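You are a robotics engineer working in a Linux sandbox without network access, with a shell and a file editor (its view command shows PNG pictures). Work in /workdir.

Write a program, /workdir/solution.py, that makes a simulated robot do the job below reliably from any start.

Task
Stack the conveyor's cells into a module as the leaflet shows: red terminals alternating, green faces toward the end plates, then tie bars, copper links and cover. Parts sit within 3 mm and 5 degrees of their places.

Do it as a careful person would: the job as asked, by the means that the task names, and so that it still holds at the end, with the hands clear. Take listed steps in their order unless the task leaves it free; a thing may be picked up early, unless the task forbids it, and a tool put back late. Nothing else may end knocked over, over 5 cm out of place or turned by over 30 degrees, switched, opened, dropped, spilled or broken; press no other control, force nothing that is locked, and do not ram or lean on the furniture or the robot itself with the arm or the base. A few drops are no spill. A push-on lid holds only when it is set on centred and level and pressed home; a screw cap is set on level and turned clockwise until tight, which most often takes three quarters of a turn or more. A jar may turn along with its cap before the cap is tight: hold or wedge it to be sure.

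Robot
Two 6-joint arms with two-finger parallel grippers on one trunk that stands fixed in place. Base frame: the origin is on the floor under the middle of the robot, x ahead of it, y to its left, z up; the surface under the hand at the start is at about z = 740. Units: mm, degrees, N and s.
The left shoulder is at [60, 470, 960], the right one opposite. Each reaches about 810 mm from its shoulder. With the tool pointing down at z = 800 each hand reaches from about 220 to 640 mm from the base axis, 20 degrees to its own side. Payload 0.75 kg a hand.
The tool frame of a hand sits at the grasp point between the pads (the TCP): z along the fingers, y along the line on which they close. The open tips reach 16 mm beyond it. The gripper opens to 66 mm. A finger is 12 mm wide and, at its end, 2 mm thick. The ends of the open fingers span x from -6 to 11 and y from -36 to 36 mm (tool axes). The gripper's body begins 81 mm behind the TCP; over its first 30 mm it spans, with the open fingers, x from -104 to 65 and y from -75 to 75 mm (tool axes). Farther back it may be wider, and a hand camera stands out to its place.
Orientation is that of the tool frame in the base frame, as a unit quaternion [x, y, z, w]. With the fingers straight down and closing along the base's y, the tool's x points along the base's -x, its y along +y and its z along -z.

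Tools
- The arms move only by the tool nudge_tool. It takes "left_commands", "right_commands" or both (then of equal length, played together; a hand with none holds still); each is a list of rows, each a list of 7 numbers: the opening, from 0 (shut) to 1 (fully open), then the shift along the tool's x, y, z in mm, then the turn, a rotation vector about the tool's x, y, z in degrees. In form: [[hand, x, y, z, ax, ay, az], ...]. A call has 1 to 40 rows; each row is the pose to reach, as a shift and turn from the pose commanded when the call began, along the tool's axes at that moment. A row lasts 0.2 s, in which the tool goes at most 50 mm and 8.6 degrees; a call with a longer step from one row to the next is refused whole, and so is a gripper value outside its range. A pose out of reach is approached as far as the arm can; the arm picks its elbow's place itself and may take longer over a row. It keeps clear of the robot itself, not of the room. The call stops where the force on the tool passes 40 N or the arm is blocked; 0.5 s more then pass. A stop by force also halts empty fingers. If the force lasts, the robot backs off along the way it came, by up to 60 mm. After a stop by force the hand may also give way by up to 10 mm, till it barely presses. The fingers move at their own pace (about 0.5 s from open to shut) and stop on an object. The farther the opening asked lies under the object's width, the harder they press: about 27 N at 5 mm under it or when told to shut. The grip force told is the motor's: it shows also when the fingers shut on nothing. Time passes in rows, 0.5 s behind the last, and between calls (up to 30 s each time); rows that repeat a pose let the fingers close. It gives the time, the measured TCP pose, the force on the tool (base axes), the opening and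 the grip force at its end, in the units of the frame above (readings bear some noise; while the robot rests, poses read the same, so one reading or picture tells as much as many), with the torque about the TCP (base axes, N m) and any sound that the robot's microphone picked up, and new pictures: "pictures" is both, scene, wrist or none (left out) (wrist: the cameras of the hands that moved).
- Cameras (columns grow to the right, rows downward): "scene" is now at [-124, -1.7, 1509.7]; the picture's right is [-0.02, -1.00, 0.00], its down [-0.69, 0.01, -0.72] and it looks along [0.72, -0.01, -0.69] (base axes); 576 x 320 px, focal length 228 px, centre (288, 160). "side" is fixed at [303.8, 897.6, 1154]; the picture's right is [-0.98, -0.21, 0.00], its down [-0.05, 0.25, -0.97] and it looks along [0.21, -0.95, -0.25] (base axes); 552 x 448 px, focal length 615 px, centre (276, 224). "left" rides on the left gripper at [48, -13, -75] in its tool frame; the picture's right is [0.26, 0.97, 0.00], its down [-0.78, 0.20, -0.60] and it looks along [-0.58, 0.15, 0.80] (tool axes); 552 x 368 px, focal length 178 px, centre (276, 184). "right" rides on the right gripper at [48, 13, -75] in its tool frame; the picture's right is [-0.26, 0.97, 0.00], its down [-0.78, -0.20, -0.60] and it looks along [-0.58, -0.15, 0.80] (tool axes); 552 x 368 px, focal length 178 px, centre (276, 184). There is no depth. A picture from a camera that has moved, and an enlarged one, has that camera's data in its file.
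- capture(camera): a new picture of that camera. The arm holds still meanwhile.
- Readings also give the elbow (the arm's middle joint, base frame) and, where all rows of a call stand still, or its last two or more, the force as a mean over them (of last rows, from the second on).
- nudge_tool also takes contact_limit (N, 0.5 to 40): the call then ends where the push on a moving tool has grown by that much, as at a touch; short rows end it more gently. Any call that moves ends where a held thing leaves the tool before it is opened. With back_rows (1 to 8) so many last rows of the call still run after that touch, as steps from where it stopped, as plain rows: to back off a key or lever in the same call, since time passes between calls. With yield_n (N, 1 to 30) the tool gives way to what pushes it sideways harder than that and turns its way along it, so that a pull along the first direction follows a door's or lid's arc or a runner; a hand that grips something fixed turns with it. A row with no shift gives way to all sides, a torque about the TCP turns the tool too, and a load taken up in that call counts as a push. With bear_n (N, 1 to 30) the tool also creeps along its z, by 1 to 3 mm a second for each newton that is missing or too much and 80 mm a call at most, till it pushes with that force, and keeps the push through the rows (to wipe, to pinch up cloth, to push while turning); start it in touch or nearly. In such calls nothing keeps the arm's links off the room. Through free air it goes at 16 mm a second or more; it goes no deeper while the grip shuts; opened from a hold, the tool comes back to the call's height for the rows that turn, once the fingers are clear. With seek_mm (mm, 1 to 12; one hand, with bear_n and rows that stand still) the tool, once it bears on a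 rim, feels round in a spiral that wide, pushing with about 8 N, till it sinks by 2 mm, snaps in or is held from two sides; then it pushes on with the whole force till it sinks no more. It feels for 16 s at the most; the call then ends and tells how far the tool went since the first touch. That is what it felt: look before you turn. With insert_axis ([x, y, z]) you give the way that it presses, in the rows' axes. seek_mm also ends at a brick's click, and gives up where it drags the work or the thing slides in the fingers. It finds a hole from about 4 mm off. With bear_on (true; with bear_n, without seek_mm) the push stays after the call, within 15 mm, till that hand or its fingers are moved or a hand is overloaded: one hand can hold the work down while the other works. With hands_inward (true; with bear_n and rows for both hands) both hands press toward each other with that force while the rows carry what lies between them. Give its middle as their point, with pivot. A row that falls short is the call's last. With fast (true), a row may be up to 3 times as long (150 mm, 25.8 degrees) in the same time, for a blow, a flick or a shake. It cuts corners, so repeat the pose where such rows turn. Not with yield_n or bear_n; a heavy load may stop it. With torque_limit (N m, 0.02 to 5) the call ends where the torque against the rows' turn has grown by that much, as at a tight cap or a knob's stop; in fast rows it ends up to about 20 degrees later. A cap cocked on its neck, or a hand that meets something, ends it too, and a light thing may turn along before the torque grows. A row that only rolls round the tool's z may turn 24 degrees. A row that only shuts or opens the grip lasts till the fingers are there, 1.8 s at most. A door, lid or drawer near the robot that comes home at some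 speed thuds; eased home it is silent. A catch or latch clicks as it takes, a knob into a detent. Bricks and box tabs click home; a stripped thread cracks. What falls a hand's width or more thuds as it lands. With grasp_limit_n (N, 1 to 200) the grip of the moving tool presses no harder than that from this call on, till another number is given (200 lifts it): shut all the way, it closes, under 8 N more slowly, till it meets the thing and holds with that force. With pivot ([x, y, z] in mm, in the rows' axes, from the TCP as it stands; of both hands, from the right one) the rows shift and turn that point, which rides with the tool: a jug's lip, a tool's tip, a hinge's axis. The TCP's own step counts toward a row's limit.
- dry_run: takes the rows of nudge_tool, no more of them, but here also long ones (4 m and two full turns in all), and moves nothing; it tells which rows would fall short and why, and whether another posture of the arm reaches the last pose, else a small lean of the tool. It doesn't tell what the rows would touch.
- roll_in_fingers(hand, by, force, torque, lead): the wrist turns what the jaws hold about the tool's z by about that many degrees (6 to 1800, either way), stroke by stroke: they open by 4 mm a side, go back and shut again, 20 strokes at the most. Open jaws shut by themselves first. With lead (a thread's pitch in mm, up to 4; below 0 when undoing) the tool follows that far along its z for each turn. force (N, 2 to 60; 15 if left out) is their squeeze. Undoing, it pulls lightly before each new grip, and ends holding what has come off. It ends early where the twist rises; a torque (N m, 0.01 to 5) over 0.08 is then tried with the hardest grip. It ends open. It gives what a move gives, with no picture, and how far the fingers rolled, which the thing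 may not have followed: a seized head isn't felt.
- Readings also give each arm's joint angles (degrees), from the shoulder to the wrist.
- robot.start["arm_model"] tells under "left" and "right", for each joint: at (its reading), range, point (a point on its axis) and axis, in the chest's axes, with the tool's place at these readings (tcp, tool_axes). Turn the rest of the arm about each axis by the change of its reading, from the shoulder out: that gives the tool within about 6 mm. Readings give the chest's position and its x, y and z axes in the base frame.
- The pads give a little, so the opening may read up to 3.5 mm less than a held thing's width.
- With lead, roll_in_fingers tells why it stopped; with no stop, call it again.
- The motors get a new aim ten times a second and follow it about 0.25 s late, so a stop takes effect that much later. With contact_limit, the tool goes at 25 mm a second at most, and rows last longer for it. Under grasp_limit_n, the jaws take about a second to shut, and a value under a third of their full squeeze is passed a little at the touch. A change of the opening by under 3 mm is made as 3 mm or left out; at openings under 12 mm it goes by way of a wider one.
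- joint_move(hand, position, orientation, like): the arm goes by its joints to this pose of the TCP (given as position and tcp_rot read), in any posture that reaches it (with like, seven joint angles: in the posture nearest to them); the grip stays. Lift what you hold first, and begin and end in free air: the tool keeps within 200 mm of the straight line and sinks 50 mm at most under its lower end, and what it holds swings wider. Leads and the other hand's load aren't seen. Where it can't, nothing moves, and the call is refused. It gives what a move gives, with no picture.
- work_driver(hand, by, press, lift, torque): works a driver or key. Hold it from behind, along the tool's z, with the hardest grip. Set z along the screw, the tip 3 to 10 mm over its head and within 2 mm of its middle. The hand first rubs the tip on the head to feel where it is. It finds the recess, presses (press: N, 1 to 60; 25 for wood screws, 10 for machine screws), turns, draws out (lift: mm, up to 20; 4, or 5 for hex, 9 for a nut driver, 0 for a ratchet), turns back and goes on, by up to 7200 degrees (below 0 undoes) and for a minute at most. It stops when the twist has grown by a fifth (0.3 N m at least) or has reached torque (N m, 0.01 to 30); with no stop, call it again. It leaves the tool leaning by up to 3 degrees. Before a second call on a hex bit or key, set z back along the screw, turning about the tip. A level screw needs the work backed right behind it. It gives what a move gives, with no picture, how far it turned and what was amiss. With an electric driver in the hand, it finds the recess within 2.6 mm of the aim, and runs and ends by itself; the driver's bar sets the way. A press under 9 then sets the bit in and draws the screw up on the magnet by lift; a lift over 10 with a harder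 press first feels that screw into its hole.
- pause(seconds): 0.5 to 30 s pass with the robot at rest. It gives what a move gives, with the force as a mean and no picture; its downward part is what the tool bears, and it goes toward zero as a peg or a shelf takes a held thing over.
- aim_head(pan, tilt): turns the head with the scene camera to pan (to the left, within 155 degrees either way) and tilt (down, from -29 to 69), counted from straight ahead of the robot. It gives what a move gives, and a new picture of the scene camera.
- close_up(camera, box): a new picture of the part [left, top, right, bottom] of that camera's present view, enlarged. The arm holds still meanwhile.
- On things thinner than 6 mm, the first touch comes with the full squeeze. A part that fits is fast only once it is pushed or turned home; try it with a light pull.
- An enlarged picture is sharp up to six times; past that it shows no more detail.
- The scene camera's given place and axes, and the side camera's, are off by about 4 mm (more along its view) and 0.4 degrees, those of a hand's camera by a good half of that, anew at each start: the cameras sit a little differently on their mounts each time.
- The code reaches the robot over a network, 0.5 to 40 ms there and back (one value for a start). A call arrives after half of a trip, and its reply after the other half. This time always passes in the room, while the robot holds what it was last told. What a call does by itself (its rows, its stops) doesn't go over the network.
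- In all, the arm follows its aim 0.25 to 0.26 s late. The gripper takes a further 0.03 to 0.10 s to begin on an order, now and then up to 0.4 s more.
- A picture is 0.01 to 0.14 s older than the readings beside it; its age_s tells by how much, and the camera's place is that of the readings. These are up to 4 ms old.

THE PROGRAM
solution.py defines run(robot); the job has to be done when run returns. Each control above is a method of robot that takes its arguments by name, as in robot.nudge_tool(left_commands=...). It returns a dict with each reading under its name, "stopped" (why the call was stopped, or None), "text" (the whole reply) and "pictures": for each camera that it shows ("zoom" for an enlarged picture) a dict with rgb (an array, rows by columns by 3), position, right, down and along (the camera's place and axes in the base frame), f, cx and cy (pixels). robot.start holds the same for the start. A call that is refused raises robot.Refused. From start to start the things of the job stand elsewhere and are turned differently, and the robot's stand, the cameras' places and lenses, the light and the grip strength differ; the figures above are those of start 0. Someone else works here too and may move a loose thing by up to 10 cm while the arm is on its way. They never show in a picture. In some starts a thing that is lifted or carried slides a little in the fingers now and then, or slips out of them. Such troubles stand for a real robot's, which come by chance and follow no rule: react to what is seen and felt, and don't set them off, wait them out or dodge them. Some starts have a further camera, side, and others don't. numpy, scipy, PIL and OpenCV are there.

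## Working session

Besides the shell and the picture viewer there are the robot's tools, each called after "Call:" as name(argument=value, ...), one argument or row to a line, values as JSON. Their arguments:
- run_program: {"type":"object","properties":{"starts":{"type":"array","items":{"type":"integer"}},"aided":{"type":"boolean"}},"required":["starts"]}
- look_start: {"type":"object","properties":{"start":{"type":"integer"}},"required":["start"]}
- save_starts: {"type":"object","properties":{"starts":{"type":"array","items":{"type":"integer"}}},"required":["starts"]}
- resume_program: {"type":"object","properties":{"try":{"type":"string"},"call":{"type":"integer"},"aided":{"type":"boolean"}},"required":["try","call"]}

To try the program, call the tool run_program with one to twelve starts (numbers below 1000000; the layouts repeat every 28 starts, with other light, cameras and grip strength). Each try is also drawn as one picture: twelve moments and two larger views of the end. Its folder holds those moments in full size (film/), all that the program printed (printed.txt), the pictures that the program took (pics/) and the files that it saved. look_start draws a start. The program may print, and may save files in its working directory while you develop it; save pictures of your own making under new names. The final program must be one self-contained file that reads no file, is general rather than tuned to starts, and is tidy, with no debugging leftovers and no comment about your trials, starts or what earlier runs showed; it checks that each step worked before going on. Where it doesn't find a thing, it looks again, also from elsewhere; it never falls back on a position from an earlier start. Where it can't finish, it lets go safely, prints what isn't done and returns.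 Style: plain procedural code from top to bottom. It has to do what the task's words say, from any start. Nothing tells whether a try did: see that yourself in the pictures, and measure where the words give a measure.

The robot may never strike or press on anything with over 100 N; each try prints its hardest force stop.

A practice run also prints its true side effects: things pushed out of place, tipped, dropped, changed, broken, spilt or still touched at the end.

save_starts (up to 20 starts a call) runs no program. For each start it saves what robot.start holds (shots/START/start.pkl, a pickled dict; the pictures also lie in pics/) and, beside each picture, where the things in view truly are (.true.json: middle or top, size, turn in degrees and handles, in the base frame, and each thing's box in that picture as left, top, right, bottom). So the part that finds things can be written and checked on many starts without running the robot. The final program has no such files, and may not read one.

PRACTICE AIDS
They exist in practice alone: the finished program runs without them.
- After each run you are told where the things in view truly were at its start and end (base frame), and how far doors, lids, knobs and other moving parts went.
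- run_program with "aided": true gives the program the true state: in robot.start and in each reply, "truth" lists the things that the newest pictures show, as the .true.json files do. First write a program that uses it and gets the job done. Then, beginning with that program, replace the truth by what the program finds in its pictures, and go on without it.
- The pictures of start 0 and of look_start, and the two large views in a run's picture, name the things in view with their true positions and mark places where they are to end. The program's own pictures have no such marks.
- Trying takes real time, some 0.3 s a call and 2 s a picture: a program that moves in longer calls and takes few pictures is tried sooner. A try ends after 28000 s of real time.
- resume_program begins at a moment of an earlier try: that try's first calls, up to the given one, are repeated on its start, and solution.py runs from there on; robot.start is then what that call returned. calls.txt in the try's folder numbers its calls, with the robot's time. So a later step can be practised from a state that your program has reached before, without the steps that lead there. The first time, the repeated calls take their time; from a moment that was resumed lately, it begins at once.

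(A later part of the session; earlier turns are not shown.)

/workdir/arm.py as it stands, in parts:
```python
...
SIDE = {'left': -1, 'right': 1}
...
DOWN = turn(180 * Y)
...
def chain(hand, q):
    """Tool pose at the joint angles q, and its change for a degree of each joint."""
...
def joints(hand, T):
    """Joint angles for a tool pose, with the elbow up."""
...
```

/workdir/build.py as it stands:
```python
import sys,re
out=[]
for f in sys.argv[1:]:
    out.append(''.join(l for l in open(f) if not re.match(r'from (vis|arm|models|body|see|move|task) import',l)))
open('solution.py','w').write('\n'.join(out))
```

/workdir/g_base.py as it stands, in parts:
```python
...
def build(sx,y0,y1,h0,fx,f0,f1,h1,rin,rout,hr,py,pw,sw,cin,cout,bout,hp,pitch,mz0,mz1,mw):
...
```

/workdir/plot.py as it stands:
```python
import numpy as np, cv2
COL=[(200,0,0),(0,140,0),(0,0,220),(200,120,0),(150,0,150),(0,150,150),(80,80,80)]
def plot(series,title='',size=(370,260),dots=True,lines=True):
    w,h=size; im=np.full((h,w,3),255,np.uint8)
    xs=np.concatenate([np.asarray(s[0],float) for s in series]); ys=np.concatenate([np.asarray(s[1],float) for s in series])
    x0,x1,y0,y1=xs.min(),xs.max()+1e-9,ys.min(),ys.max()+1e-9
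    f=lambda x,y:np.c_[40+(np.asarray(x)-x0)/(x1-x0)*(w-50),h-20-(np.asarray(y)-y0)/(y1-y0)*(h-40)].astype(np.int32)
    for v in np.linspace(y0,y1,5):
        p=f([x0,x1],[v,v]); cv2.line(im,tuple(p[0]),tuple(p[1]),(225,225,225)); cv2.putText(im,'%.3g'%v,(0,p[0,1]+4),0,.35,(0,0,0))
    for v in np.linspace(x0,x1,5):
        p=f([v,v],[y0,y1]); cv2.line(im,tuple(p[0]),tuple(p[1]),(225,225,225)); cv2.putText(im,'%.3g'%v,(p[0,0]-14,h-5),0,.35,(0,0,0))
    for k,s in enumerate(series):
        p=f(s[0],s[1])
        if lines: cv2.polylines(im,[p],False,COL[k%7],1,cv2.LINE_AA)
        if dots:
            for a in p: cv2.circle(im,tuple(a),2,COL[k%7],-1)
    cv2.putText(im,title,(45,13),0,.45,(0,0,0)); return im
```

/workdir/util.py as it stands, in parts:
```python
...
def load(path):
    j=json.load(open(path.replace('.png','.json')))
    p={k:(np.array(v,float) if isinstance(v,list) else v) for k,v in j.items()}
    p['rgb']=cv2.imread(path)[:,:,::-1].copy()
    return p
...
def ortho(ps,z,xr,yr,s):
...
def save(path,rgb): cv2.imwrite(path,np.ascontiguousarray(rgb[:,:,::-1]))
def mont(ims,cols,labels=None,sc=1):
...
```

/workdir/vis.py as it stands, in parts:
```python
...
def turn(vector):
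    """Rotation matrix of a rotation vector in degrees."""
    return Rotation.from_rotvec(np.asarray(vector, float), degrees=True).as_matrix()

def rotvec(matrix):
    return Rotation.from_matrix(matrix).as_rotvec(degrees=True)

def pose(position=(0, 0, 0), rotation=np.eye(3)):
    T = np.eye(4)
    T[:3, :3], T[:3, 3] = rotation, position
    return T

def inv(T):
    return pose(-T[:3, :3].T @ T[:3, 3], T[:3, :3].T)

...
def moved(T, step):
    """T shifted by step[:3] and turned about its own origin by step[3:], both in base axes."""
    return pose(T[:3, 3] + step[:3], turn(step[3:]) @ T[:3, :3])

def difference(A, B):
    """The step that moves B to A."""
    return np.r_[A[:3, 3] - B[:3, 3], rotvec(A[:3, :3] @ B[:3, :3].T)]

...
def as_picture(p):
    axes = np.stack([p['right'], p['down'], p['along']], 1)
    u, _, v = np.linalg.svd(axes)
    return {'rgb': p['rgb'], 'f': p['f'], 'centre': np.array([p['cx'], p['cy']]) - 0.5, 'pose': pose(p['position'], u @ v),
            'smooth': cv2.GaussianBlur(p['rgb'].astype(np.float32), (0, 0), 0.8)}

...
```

View /workdir/tmp/f.png

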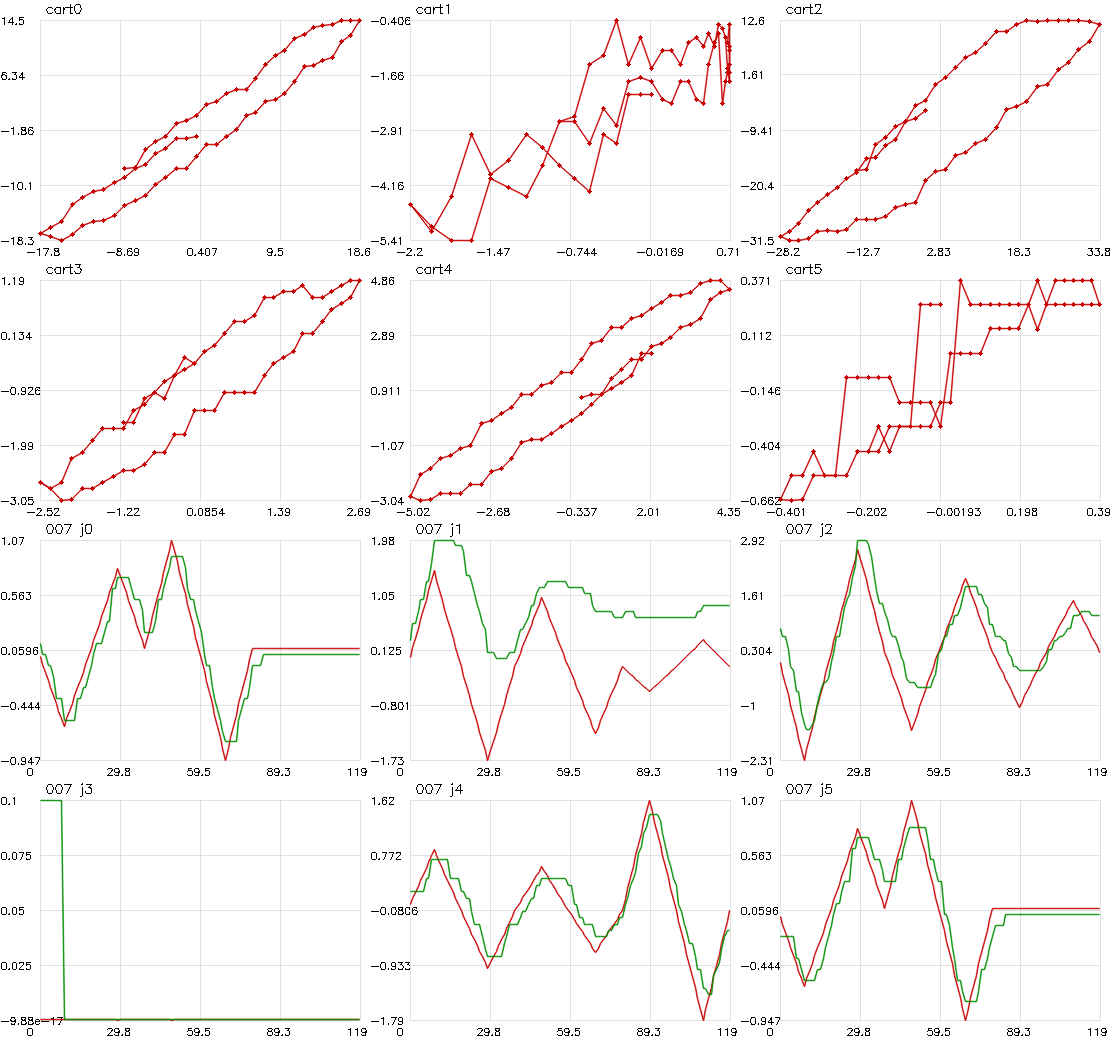

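```bash
cd /workdir && cat > exp_a.py <<'E'
import pickle
def run(robot):
    log=[]
    try: run2(robot,log)
    finally: pickle.dump(log,open('log.pkl','wb'))
def run2(robot,log):
    h='right'
    robot.joint_move(hand='left', position=[250, 600, 1050], orientation=[0,1,0,0])
    for ax in range(6):
        robot.joint_move(hand=h,position=[440,-250,920],orientation=[0,1,0,0])
        e=np.eye(6)[ax]*(1 if ax<3 else .3)
        robot.nudge_tool(right_commands=[[1]+list(e*k*7) for k in (1,2,3)])
        for i in range(40):
            r=robot.nudge_tool(right_commands=[[1]+list(e*.2)]); log.append((ax,i,r))
E
python3 build.py vis.py arm.py exp_a.py
cat > tmp/t.py <<'E'
import sys; sys.path.insert(0,'.')
from arm import *
from dev import *
from plot import plot
h='right'
rd=lambda r:pose(r[h+'_position'],Rotation.from_quat(r[h+'_tcp_rot']).as_matrix())
L=pickle.load(open(sys.argv[1]+'/log.pkl','rb')); ims=[]
for ax in range(6):
    l=[x for x in L if x[0]==ax]; T0=rd(l[0][2]); D=[inv(T0)@rd(x[2]) for x in l]; D=np.array([np.r_[d[:3,3],rotvec(d[:3,:3])*3.33] for d in D])
    ims.append(plot([(np.arange(40)*.2,D[:,j]) for j in range(6)],'ax%d'%ax,dots=False))
save('tmp/f.png',mont(ims,3))
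E
```

```text
(no output)
```

Call:
run_program(
  starts=[0],
)

```text
start 0: the program ran to its end; ended at 187 s after 253 calls; force stops 0; side effects: none; picture: runs/012_start0/film.png
truly, at the start (base frame, mm): green-faced short cell middle [333.0, 117.0, 842.0], turned -180.0 degrees; short cell middle [405.0, 117.0, 842.0], turned -180.0 degrees; short cell middle [477.0, 117.0, 842.0], turned -180.0 degrees; short cell middle [549.0, 117.0, 842.0], turned -180.0 degrees; short cell middle [333.0, 283.0, 842.0], turned -180.0 degrees; short cell middle [405.0, 283.0, 842.0], turned -180.0 degrees; short cell middle [549.0, 283.0, 842.0], turned -180.0 degrees; green-faced short cell middle [477.0, 283.0, 842.0], turned -180.0 degrees; eared end plate middle [663.0, -214.0, 802.0], turned -12.0 degrees; tie bar middle [412.0, -541.0, 745.0], turned -89.0 degrees; eared end plate middle [608.0, -101.0, 802.0], turned 0.0 degrees; tie bar middle [464.0, -539.0, 745.0], turned -84.0 degrees; copper link middle [282.0, -592.0, 745.0], turned 112.0 degrees; copper link middle [360.0, -454.0, 745.0], turned -114.0 degrees; copper link middle [286.0, -519.0, 745.0], turned 72.0 degrees; copper link middle [308.0, -714.0, 745.0], turned -10.0 degrees
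truly, at the end (base frame, mm): green-faced short cell middle [333.0, 117.0, 842.0], turned -180.0 degrees; short cell middle [405.0, 117.0, 842.0], turned -180.0 degrees; short cell middle [477.0, 117.0, 842.0], turned -180.0 degrees; short cell middle [549.0, 117.0, 842.0], turned -180.0 degrees; short cell middle [333.0, 283.0, 842.0], turned -180.0 degrees; short cell middle [405.0, 283.0, 842.0], turned -180.0 degrees; short cell middle [549.0, 283.0, 842.0], turned -180.0 degrees; green-faced short cell middle [477.0, 283.0, 842.0], turned -180.0 degrees; eared end plate middle [663.0, -214.0, 802.0], turned -12.0 degrees; tie bar middle [412.0, -541.0, 745.0], turned -89.0 degrees; eared end plate middle [608.0, -101.0, 802.0], turned 0.0 degrees; tie bar middle [464.0, -539.0, 745.0], turned -84.0 degrees; copper link middle [282.0, -592.0, 745.0], turned 112.0 degrees; copper link middle [360.0, -454.0, 745.0], turned -114.0 degrees; copper link middle [286.0, -519.0, 745.0], turned 72.0 degrees; copper link middle [308.0, -714.0, 745.0], turned -10.0 degrees
```

```bash
cd /workdir && python3 tmp/t.py runs/012_start0
```

```text
(no output)
```

View /workdir/tmp/f.png

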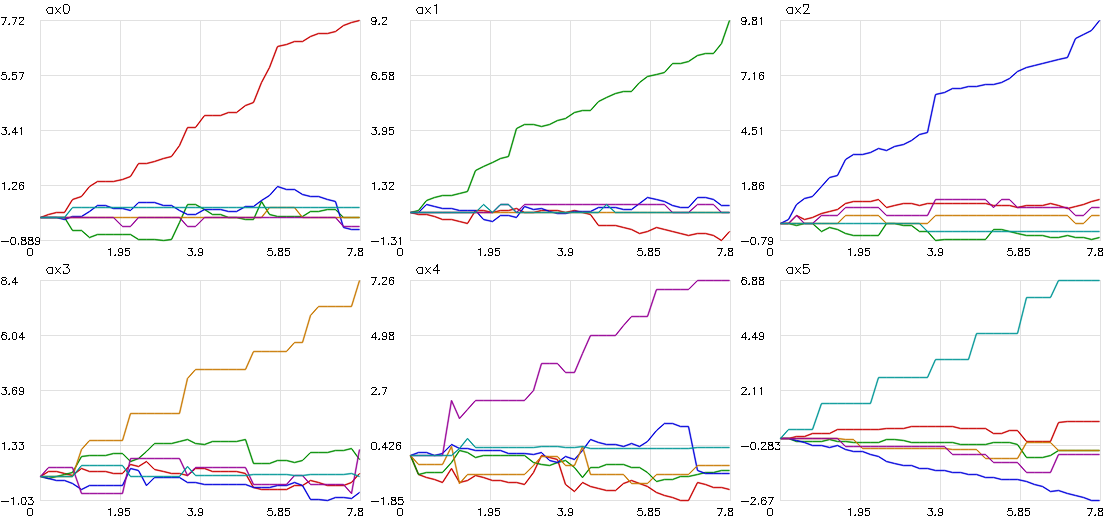

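```bash
cd /workdir
cat > move.py <<'E'
from arm import *
from types import SimpleNamespace
from itertools import product
PLAY = np.array([0.15, 0.8, 0.5, 0.2, 0.3, 0.2])
JITTER = np.array([0.08, 0.15, 0.2, 0.12, 0.15, 0.12])
SUBSETS = np.array(list(product((0, 1), repeat=6)))[1:]

def note(job, reply):
    for arm in job.arms.values():
        arm.q = joints(arm.name, pose(reply[arm.name + '_position'], Rotation.from_quat(reply[arm.name + '_tcp_rot']).as_matrix()))
        arm.gap = reply[arm.name + '_finger_gap']
    job.reply = reply

def tool(arm):
    return chain(arm.name, arm.q + arm.offset)[0]

def send(job, arm, path, picture=False):
    rows = []
    for q in path:
        step = inv(arm.aim) @ chain(arm.name, q)[0]
        rows.append([float(v) for v in np.r_[arm.opening, step[:3, 3], rotvec(step[:3, :3])]])
    before = arm.q
    note(job, job.robot.nudge_tool(**{arm.name + '_commands': rows}, pictures='wrist' if picture else 'none'))
    arm.aim = chain(arm.name, path[-1])[0]
    job.log.append((job.tag, arm.name, before, np.array(path[-1]), arm.q, job.reply['time_s']))

def jump(job, arm, T):
    note(job, job.robot.joint_move(hand=arm.name, position=[float(v) for v in T[:3, 3]], orientation=[float(v) for v in Rotation.from_matrix(T[:3, :3]).as_quat()]))
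    arm.aim = T

def hunt(job, arm, T, tolerance, tries=10, mode=0):
    tolerance = np.asarray(tolerance, float)
    for i in range(tries):
        now, J = chain(arm.name, arm.q + arm.offset)
        miss, J = difference(T, now) / tolerance, J / tolerance[:, None]
        if np.abs(miss).max() < 1:
            return i
        best = None
        for used in (SUBSETS if mode < 2 else SUBSETS[-1:]):
            A = J * used
            step = np.linalg.solve(A.T @ A + 0.1 * np.eye(6), A.T @ miss)
            cost = ((A @ step - miss) ** 2).sum() + ((A * JITTER) ** 2).sum() * (1 if mode == 0 else 0.4)
            if best is None or cost < best[0]:
                best = cost, step
        step = best[1]
        goal, way = arm.q + step, np.sign(step).astype(int)
        send(job, arm, [goal + np.where(way == 0, arm.edge.mean(0), arm.edge[(way + 1) // 2, np.arange(6)])] * 2)
        for j in np.flatnonzero(way):
            arm.edge[(way[j] + 1) // 2, j] += 0.6 * (goal[j] - arm.q[j]) + (0.04 * way[j] if abs(goal[j] - arm.q[j]) > 0.7 * abs(step[j]) and (goal[j] - arm.q[j]) * way[j] > 0 else 0)
    return tries
E
cat > exp_a.py <<'E'
import pickle
def run(robot):
    job=SimpleNamespace(robot=robot,log=[],tag='',res=[],pics=[],arms={h:SimpleNamespace(name=h,offset=np.zeros(6),opening=1.0,edge=np.array([-PLAY,PLAY])-[0,1.2,.2,0,.3,0]) for h in SIDE})
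    try: run2(robot,job)
    finally: pickle.dump((job.log,job.res,job.pics),open('log.pkl','wb'))
def run2(robot,job):
    note(job,robot.start); L,R=job.arms['left'],job.arms['right']; rng=np.random.default_rng(0)
    if 'side' in robot.start['pictures']:
        p=robot.start['pictures']['side']; C=as_picture(p)['pose']
        for a in (-90,0):
            T=C@pose((0,40,330),turn(-90*X)@turn(a*Z))
            try: jump(job,L,T)
            except robot.Refused as e:
                print(e); T=T@pose((0,0,0),turn(180*Z)); jump(job,L,T)
            for o in (1,.4,0):
                L.opening=o; send(job,L,[joints('left',T)]*3)
                job.pics.append((a,o,tool(L),robot.close_up(camera='side',box=[40,0,512,380])['pictures']['zoom']))
                job.pics.append((a,o,tool(L),robot.close_up(camera='side',box=[176,180,376,342])['pictures']['zoom']))
    jump(job,L,pose((250,600,1050),DOWN))
    T0=pose((440,-190,900),DOWN); jump(job,R,T0)
    for mode in (0,1,2):
        for i in range(14):
            T=moved(T0,rng.normal(size=6)*[4,4,4,1,1,1]); job.tag=(mode,i)
            n=hunt(job,R,T,[.5,.5,1,.6,.6,.4],10,mode); job.res.append((mode,n,difference(T,tool(R)),R.edge.copy()))
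E
python3 build.py vis.py arm.py move.py exp_a.py
```

```text
(no output)
```

Call:
run_program(
  starts=[0],
)

```text
start 0: the program ran to its end; ended at 200 s after 223 calls; force stops 0; side effects: none; picture: runs/013_start0/film.png
truly, at the start (base frame, mm): green-faced short cell middle [333.0, 117.0, 842.0], turned -180.0 degrees; short cell middle [405.0, 117.0, 842.0], turned -180.0 degrees; short cell middle [477.0, 117.0, 842.0], turned -180.0 degrees; short cell middle [549.0, 117.0, 842.0], turned -180.0 degrees; short cell middle [333.0, 283.0, 842.0], turned -180.0 degrees; short cell middle [405.0, 283.0, 842.0], turned -180.0 degrees; short cell middle [549.0, 283.0, 842.0], turned -180.0 degrees; green-faced short cell middle [477.0, 283.0, 842.0], turned -180.0 degrees; eared end plate middle [663.0, -214.0, 802.0], turned -12.0 degrees; tie bar middle [412.0, -541.0, 745.0], turned -89.0 degrees; eared end plate middle [608.0, -101.0, 802.0], turned 0.0 degrees; tie bar middle [464.0, -539.0, 745.0], turned -84.0 degrees; copper link middle [282.0, -592.0, 745.0], turned 112.0 degrees; copper link middle [360.0, -454.0, 745.0], turned -114.0 degrees; copper link middle [286.0, -519.0, 745.0], turned 72.0 degrees; copper link middle [308.0, -714.0, 745.0], turned -10.0 degrees
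truly, at the end (base frame, mm): green-faced short cell middle [333.0, 117.0, 842.0], turned -180.0 degrees; short cell middle [405.0, 117.0, 842.0], turned -180.0 degrees; short cell middle [477.0, 117.0, 842.0], turned -180.0 degrees; short cell middle [549.0, 117.0, 842.0], turned -180.0 degrees; short cell middle [333.0, 283.0, 842.0], turned -180.0 degrees; short cell middle [405.0, 283.0, 842.0], turned -180.0 degrees; short cell middle [549.0, 283.0, 842.0], turned -180.0 degrees; green-faced short cell middle [477.0, 283.0, 842.0], turned -180.0 degrees; eared end plate middle [663.0, -214.0, 802.0], turned -12.0 degrees; tie bar middle [412.0, -541.0, 745.0], turned -89.0 degrees; eared end plate middle [608.0, -101.0, 802.0], turned 0.0 degrees; tie bar middle [464.0, -539.0, 745.0], turned -84.0 degrees; copper link middle [282.0, -592.0, 745.0], turned 112.0 degrees; copper link middle [360.0, -454.0, 745.0], turned -114.0 degrees; copper link middle [286.0, -519.0, 745.0], turned 72.0 degrees; copper link middle [308.0, -714.0, 745.0], turned -10.0 degrees
```

```bash
cd /workdir && cat > tmp/t.py <<'E'
import sys; sys.path.insert(0,'.')
from arm import *
from dev import *
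log,res,pics=pickle.load(open('runs/013_start0/log.pkl','rb'))
for m in range(3): print(m,[r[1] for r in res if r[0]==m]); print([r for r in res if r[0]==m][-1][3])
g=lambda p:((p['rgb']/255.)**.55*255).astype(np.uint8)
print([(p[3]['f'],p[3]['rgb'].shape) for p in pics[:2]])
save('tmp/f.png',mont([g(pics[i][3]) for i in (0,4,6,3)],2))
E
python3 tmp/t.py
```

```text
0 [2, 1, 1, 10, 5, 1, 10, 10, 10, 4, 10, 5, 4, 3]
[[-0.15 -2.16 -0.72  0.06 -0.37 -0.15]
 [ 0.06 -0.49  0.26  0.14  0.04  0.35]]
1 [5, 3, 3, 6, 6, 4, 2, 3, 1, 2, 3, 10, 10, 2]
[[-0.26 -2.14 -0.85 -0.1  -0.22 -0.13]
 [ 0.07 -0.23  0.32  0.18  0.26 -0.01]]
2 [2, 2, 1, 10, 10, 5, 6, 10, 2, 3, 2, 2, 2, 8]
[[-0.18 -1.97 -0.74  0.03 -0.24 -0.35]
 [ 0.1  -0.43  0.2   0.04  0.05 -0.22]]
[(719.7, (448, 552, 3)), (1698.6, (448, 552, 3))]
```

View /workdir/tmp/f.png

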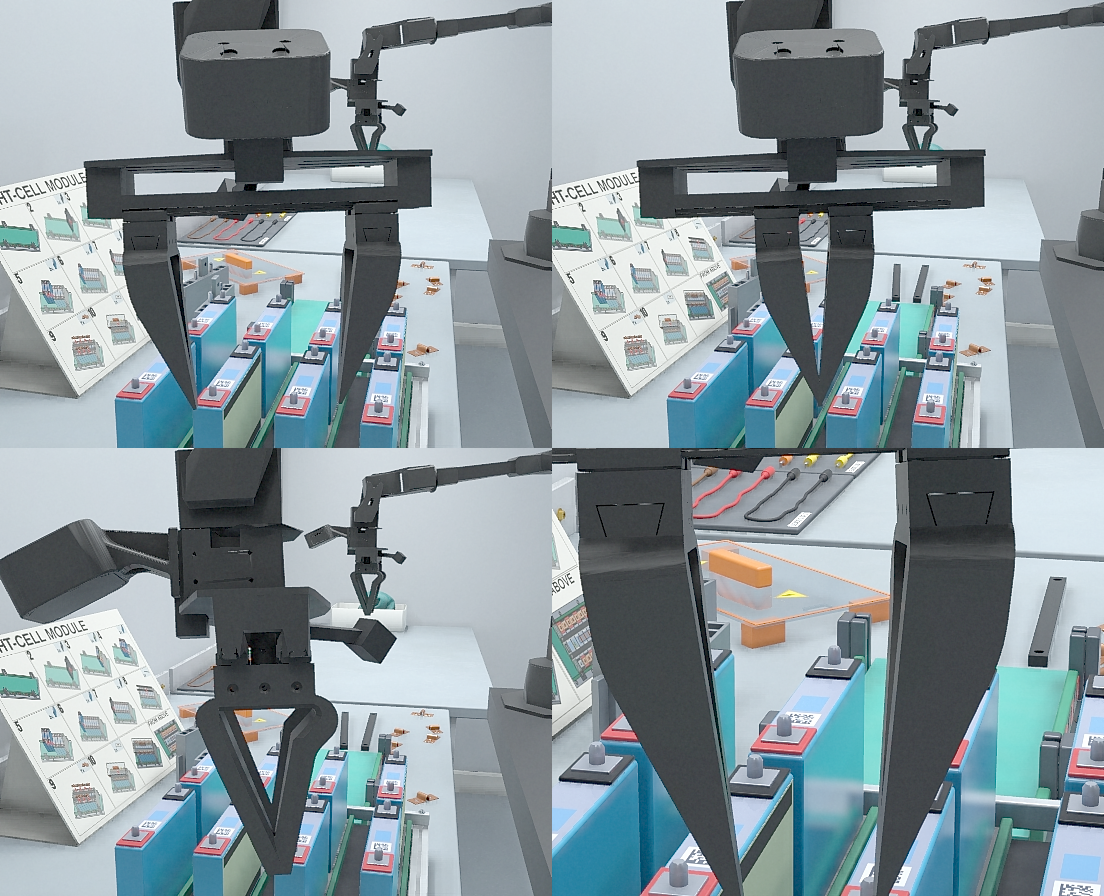

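```bash
cd /workdir && cat > tmp/t.py <<'E'
import sys; sys.path.insert(0,'.')
from arm import *
from dev import *
from plot import plot
log,res,pics=pickle.load(open('runs/013_start0/log.pkl','rb'))
L=[l for l in log if l[1]=='right']
B=np.array([l[2] for l in L]); C=np.array([l[3] for l in L]); Q=np.array([l[4] for l in L])
ims=[plot([(C[:,j]-B[:,j],Q[:,j]-B[:,j])],'j%d move vs cmd-before'%j,lines=False) for j in range(6)]
for j in range(6):
    m=abs(Q[:,j]-B[:,j])<.5
    ims.append(plot([((C[:,j]-B[:,j])[m],(Q[:,j]-B[:,j])[m])],'j%d zoom'%j,lines=False))
save('tmp/f.png',mont(ims,3))
E
python3 tmp/t.py
```

```text
(no output)
```

View /workdir/tmp/f.png

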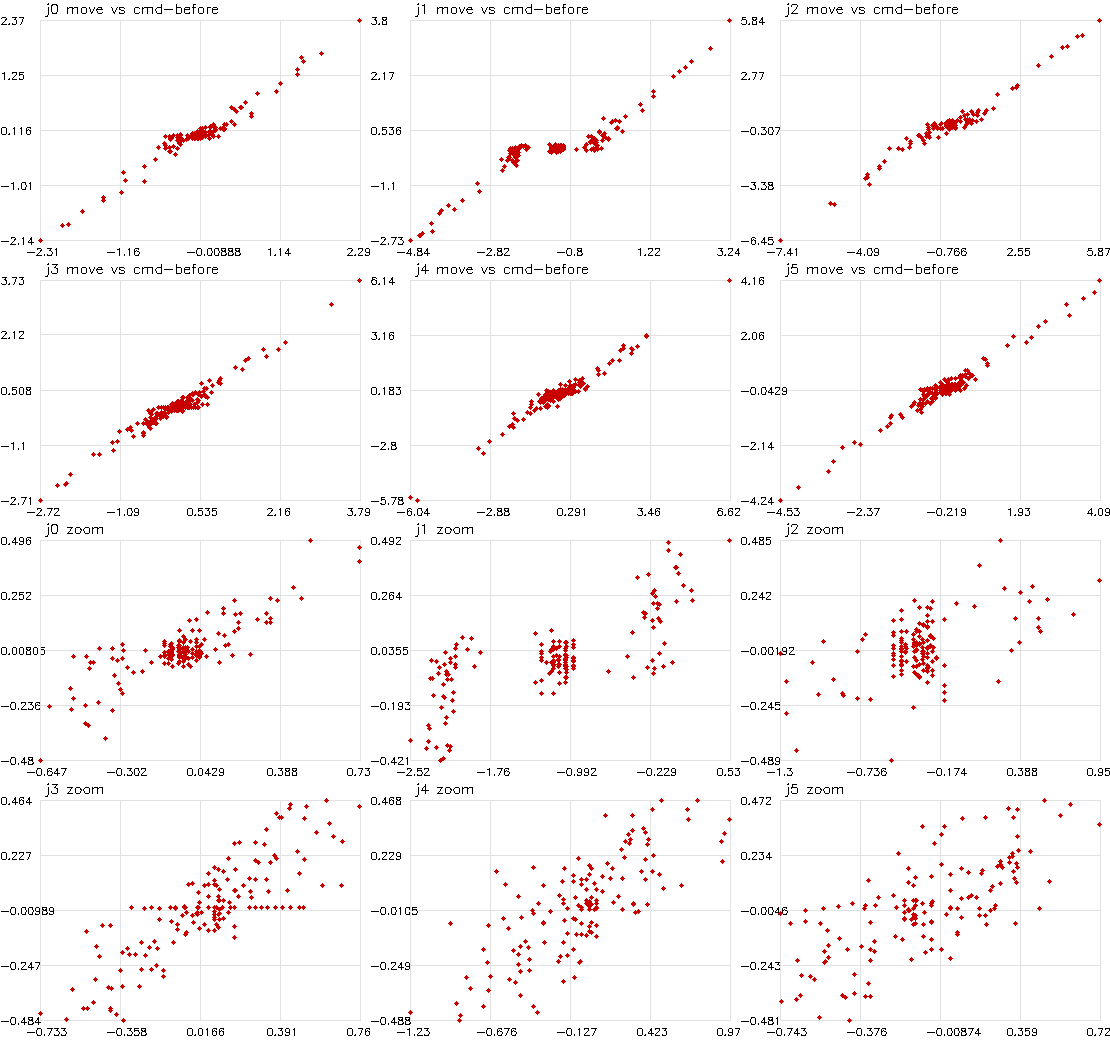

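```bash
cd /workdir && cat > exp_a.py <<'E'
import pickle
def run(robot):
    log=[]
    try: run2(robot,log)
    finally: pickle.dump(log,open('log.pkl','wb'))
def run2(robot,log):
    h='right'
    robot.joint_move(hand='left', position=[250, 600, 1050], orientation=[0,1,0,0])
    T0=pose([440,-250,920],DOWN); robot.joint_move(hand=h,position=[440,-250,920],orientation=[0,1,0,0]); aim=T0
    for ax in (0,1,3,5):
        e=np.eye(6)[ax]*(1 if ax<3 else .3)
        for i in range(30):
            T=moved(T0,e*.2*i); q=joints(h,T); rows=[]
            for k in (1,1,.3,0,0):
                D=inv(aim)@chain(h,q-k*np.array([1,3,2.5,1.2,-2,1.2]))[0]; rows.append([1.0]+[float(v) for v in np.r_[D[:3,3],rotvec(D[:3,:3])]])
            r=robot.nudge_tool(right_commands=rows); aim=T; log.append((ax,T,r))
E
python3 build.py vis.py arm.py exp_a.py
cat > tmp/t.py <<'E'
import sys; sys.path.insert(0,'.')
from arm import *
from dev import *
from plot import plot
h='right'
rd=lambda r:pose(r[h+'_position'],Rotation.from_quat(r[h+'_tcp_rot']).as_matrix())
L=pickle.load(open(sys.argv[1]+'/log.pkl','rb')); ims=[]; ims2=[]
for ax in (0,1,3,5):
    l=[x for x in L if x[0]==ax]; D=np.array([difference(rd(x[2]),x[1]) for x in l]); print(D.mean(0),D.std(0)); D=(D-D.mean(0))*[1,1,1,3.33,3.33,3.33]
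    ims.append(plot([(np.arange(len(D))*.2,D[:,j]+2*j) for j in range(6)],'ax%d'%ax,dots=False,size=(550,330)))
save('tmp/f.png',mont(ims,2))
E
```

```text
(no output)
```

Call:
run_program(
  starts=[0],
)

```text
start 0: the program ran to its end; ended at 186 s after 122 calls; force stops 0; side effects: none; picture: runs/014_start0/film.png
truly, at the start (base frame, mm): green-faced short cell middle [333.0, 117.0, 842.0], turned -180.0 degrees; short cell middle [405.0, 117.0, 842.0], turned -180.0 degrees; short cell middle [477.0, 117.0, 842.0], turned -180.0 degrees; short cell middle [549.0, 117.0, 842.0], turned -180.0 degrees; short cell middle [333.0, 283.0, 842.0], turned -180.0 degrees; short cell middle [405.0, 283.0, 842.0], turned -180.0 degrees; short cell middle [549.0, 283.0, 842.0], turned -180.0 degrees; green-faced short cell middle [477.0, 283.0, 842.0], turned -180.0 degrees; eared end plate middle [663.0, -214.0, 802.0], turned -12.0 degrees; tie bar middle [412.0, -541.0, 745.0], turned -89.0 degrees; eared end plate middle [608.0, -101.0, 802.0], turned 0.0 degrees; tie bar middle [464.0, -539.0, 745.0], turned -84.0 degrees; copper link middle [282.0, -592.0, 745.0], turned 112.0 degrees; copper link middle [360.0, -454.0, 745.0], turned -114.0 degrees; copper link middle [286.0, -519.0, 745.0], turned 72.0 degrees; copper link middle [308.0, -714.0, 745.0], turned -10.0 degrees
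truly, at the end (base frame, mm): green-faced short cell middle [333.0, 117.0, 842.0], turned -180.0 degrees; short cell middle [405.0, 117.0, 842.0], turned -180.0 degrees; short cell middle [477.0, 117.0, 842.0], turned -180.0 degrees; short cell middle [549.0, 117.0, 842.0], turned -180.0 degrees; short cell middle [333.0, 283.0, 842.0], turned -180.0 degrees; short cell middle [405.0, 283.0, 842.0], turned -180.0 degrees; short cell middle [549.0, 283.0, 842.0], turned -180.0 degrees; green-faced short cell middle [477.0, 283.0, 842.0], turned -180.0 degrees; eared end plate middle [663.0, -214.0, 802.0], turned -12.0 degrees; tie bar middle [412.0, -541.0, 745.0], turned -89.0 degrees; eared end plate middle [608.0, -101.0, 802.0], turned 0.0 degrees; tie bar middle [464.0, -539.0, 745.0], turned -84.0 degrees; copper link middle [282.0, -592.0, 745.0], turned 112.0 degrees; copper link middle [360.0, -454.0, 745.0], turned -114.0 degrees; copper link middle [286.0, -519.0, 745.0], turned 72.0 degrees; copper link middle [308.0, -714.0, 745.0], turned -10.0 degrees
```

```bash
cd /workdir && python3 tmp/t.py runs/014_start0
```

```text
[-0.18 -1.81 -2.23 -0.36  0.29  0.05] [1.16 0.92 1.12 0.11 0.11 0.15]
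[-0.81 -1.49 -1.99 -0.33  0.29  0.03] [1.03 1.11 1.27 0.11 0.12 0.14]
[ 0.14 -1.41 -2.01 -0.33  0.3   0.01] [1.08 1.07 0.94 0.14 0.12 0.14]
[ 0.16 -1.69 -1.47 -0.35  0.24  0.04] [1.03 1.05 0.98 0.12 0.09 0.15]
```

View /workdir/tmp/f.png

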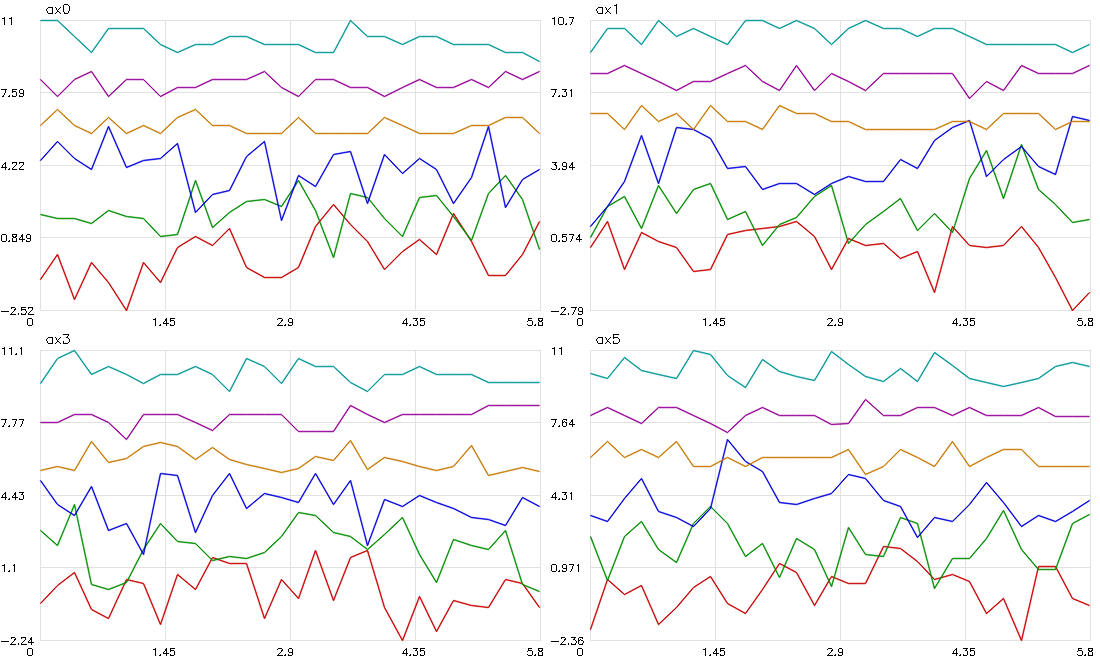

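```bash
cd /workdir && cat > exp_a.py <<'E'
import pickle
def run(robot):
    log=[]
    try: run2(robot,log)
    finally: pickle.dump(log,open('log.pkl','wb'))
def run2(robot,log):
    h='right'
    robot.joint_move(hand='left', position=[250, 600, 1050], orientation=[0,1,0,0])
    T0=pose([440,-250,920],DOWN); robot.joint_move(hand=h,position=[440,-250,920],orientation=[0,1,0,0])
    r=robot.pause(seconds=3)
    q=np.delete(r[h+'_joint angles'],2); D=inv(T0)@chain(h,q-[0,1.2,.25,0,.15,0])[0]
    robot.nudge_tool(right_commands=[[1.0]+[float(v) for v in np.r_[D[:3,3],rotvec(D[:3,:3])]]]*3)
    for name,e in (('zero',[0]*6),('p.01',[.01,0,0,0,0,0]),('p.2',[.2,0,0,0,0,0]),('p1',[1,0,0,0,0,0]),('r.01',[0,0,0,0,0,.01]),('r.1',[0,0,0,0,0,.1]),('both',[.5,0,0,0,0,.1]),('there',[3,0,0,0,0,0])):
        for i in range(16):
            row=[1]+[float(v)*(-1)**i for v in e]
            r0=robot.nudge_tool(right_commands=[row] if name!='there' else [row,[1,0,0,0,0,0,0]]); r=robot.pause(seconds=.8); log.append((name,r0,r))
E
python3 build.py vis.py arm.py exp_a.py
cat > tmp/t.py <<'E'
import sys; sys.path.insert(0,'.')
from arm import *
from dev import *
h='right'
rd=lambda r:pose(r[h+'_position'],Rotation.from_quat(r[h+'_tcp_rot']).as_matrix())
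L=pickle.load(open(sys.argv[1]+'/log.pkl','rb'))
print(L[0][2]['text'])
for n in dict.fromkeys(l[0] for l in L):
    l=[x for x in L if x[0]==n]; F=np.array([np.r_[x[2][h+'_mean force'],np.array(x[2][h+'_ft_torque'])*10] for x in l]); P=np.array([difference(rd(x[2]),rd(l[0][2])) for x in l])
    print(n,'F',(F[2:]-F[:-2]).std(0)/1.41,'P',np.diff(P,axis=0).std(0))
E
```

```text
(no output)
```

Call:
run_program(
  starts=[0],
)

```text
start 0: the program ran to its end; ended at 271 s after 260 calls; force stops 0; side effects: none; picture: runs/015_start0/film.png
truly, at the start (base frame, mm): green-faced short cell middle [333.0, 117.0, 842.0], turned -180.0 degrees; short cell middle [405.0, 117.0, 842.0], turned -180.0 degrees; short cell middle [477.0, 117.0, 842.0], turned -180.0 degrees; short cell middle [549.0, 117.0, 842.0], turned -180.0 degrees; short cell middle [333.0, 283.0, 842.0], turned -180.0 degrees; short cell middle [405.0, 283.0, 842.0], turned -180.0 degrees; short cell middle [549.0, 283.0, 842.0], turned -180.0 degrees; green-faced short cell middle [477.0, 283.0, 842.0], turned -180.0 degrees; eared end plate middle [663.0, -214.0, 802.0], turned -12.0 degrees; tie bar middle [412.0, -541.0, 745.0], turned -89.0 degrees; eared end plate middle [608.0, -101.0, 802.0], turned 0.0 degrees; tie bar middle [464.0, -539.0, 745.0], turned -84.0 degrees; copper link middle [282.0, -592.0, 745.0], turned 112.0 degrees; copper link middle [360.0, -454.0, 745.0], turned -114.0 degrees; copper link middle [286.0, -519.0, 745.0], turned 72.0 degrees; copper link middle [308.0, -714.0, 745.0], turned -10.0 degrees
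truly, at the end (base frame, mm): green-faced short cell middle [333.0, 117.0, 842.0], turned -180.0 degrees; short cell middle [405.0, 117.0, 842.0], turned -180.0 degrees; short cell middle [477.0, 117.0, 842.0], turned -180.0 degrees; short cell middle [549.0, 117.0, 842.0], turned -180.0 degrees; short cell middle [333.0, 283.0, 842.0], turned -180.0 degrees; short cell middle [405.0, 283.0, 842.0], turned -180.0 degrees; short cell middle [549.0, 283.0, 842.0], turned -180.0 degrees; green-faced short cell middle [477.0, 283.0, 842.0], turned -180.0 degrees; eared end plate middle [663.0, -214.0, 802.0], turned -12.0 degrees; tie bar middle [412.0, -541.0, 745.0], turned -89.0 degrees; eared end plate middle [608.0, -101.0, 802.0], turned 0.0 degrees; tie bar middle [464.0, -539.0, 745.0], turned -84.0 degrees; copper link middle [282.0, -592.0, 745.0], turned 112.0 degrees; copper link middle [360.0, -454.0, 745.0], turned -114.0 degrees; copper link middle [286.0, -519.0, 745.0], turned 72.0 degrees; copper link middle [308.0, -714.0, 745.0], turned -10.0 degrees
```

```bash
cd /workdir && python3 tmp/t.py runs/015_start0
```

```text
time_s: 10.3
left_position: [250.4, 599.7, 1046.0]
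left_tcp_rot: [0.002, 1.0, -0.004, -0.007]
left_force: [2.8, 0.2, 1.1]
left_mean force: [1.81, 1.0, 0.92]
left_ft_torque: [0.01, 0.07, 0.02]
left_finger_gap: 66.0
left_finger_force: 0.1
left_joint angles: [-34.3, -23.7, 0.0, 116.2, 0.0, 88.5, -34.5]
left_elbow: [5.0, 433.0, 1258.8]
right_position: [435.7, -251.7, 913.3]
right_tcp_rot: [-0.002, 1.0, -0.003, -0.008]
right_force: [2.3, 1.8, -0.1]
right_mean force: [3.68, 1.87, 0.22]
right_ft_torque: [-0.08, 0.1, 0.03]
right_finger_gap: 66.0
right_finger_force: 0.0
right_joint angles: [30.1, 19.9, 0.0, 91.3, 0.2, 69.7, 29.7]
right_elbow: [197.1, -391.0, 1222.0]
chest position: [-0.0, 0.1, 959.9]
chest axes: [[1.0, 0.0, 0.0], [0.0, 1.0, 0.0], [0.0, 0.0, 1.0]]
head pan, tilt: [-1.2, 43.9]
zero F [0.7  0.43 0.26 0.29 0.21 0.22] P [0.16 0.08 0.07 0.03 0.07 0.03]
p.01 F [0.08 0.12 0.16 0.14 0.24 0.21] P [0.03 0.05 0.08 0.03 0.03 0.  ]
p.2 F [1.01 0.6  0.34 0.35 0.52 0.22] P [0.08 0.07 0.09 0.04 0.04 0.  ]
p1 F [0.77 0.46 0.24 0.21 0.45 0.25] P [0.09 0.06 0.13 0.05 0.   0.  ]
r.01 F [0.21 0.19 0.14 0.32 0.4  0.2 ] P [0.07 0.04 0.06 0.   0.   0.  ]
r.1 F [0.6  0.33 0.35 0.23 0.26 0.3 ] P [0.08 0.05 0.07 0.05 0.04 0.  ]
both F [0.52 0.35 0.17 0.23 0.28 0.21] P [0.08 0.04 0.07 0.   0.04 0.  ]
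there F [0.61 0.4  0.41 0.32 0.41 0.23] P [0.64 0.52 0.56 0.04 0.12 0.  ]
```

```bash
cd /workdir
cat runs/005_start0/solution.py; python3 - <<'E'
from util import *
for f in sorted(glob.glob('runs/005_start0/pics/*.png')): p=load(f); print(f,p['f'])
ims=[]
for s in (2,3,5,7):
    ps=[load(f) for f in sorted(glob.glob(f'runs/005_start{s}/pics/*zoom.png'))]
    o=ortho(sorted(ps,key=lambda p:p['f']),740,(200,950),(-950,600),.5); ims.append(o)
save('tmp/f.png',mont(ims,2))
E
```

```text
import numpy as np, cv2, pickle
from scipy.spatial.transform import Rotation as R

def run(robot):
    r = robot.joint_move(hand='left', position=[200, 750, 1080], orientation=[0,1,0,0])
    r = robot.joint_move(hand='right', position=[120, -800, 1080], orientation=[0,1,0,0])
    r = robot.aim_head(pan=-12, tilt=50)
    p = r['pictures']['scene']
    f = p['f']
    w = f*0.62; h = w*320/576
    for cx, cy in ((288-w*0.9, 160), (288, 160), (288+w*0.9, 160), (288, 160-h*0.9), (288+w*0.9, 160-h*0.9), (288+w*0.9, 160+h*0.9),(288, 160+h*0.9)):
        robot.close_up(camera='scene', box=[cx-w/2, cy-h/2, cx+w/2, cy+h/2])
    robot.close_up(camera='scene', box=[288-w*1.2, 160-h*1.2, 288+w*1.2, 160+h*1.2])
runs/005_start0/pics/000_left.png 178.0
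runs/005_start0/pics/000_right.png 178.0
runs/005_start0/pics/000_scene.png 228.2
runs/005_start0/pics/000_side.png 615.4
runs/005_start0/pics/004_scene.png 228.2
runs/005_start0/pics/005_zoom.png 929.0
runs/005_start0/pics/006_zoom.png 929.2
runs/005_start0/pics/007_zoom.png 929.0
runs/005_start0/pics/008_zoom.png 929.2
runs/005_start0/pics/009_zoom.png 929.0
runs/005_start0/pics/010_zoom.png 929.0
runs/005_start0/pics/011_zoom.png 929.2
runs/005_start0/pics/012_zoom.png 387.1
```

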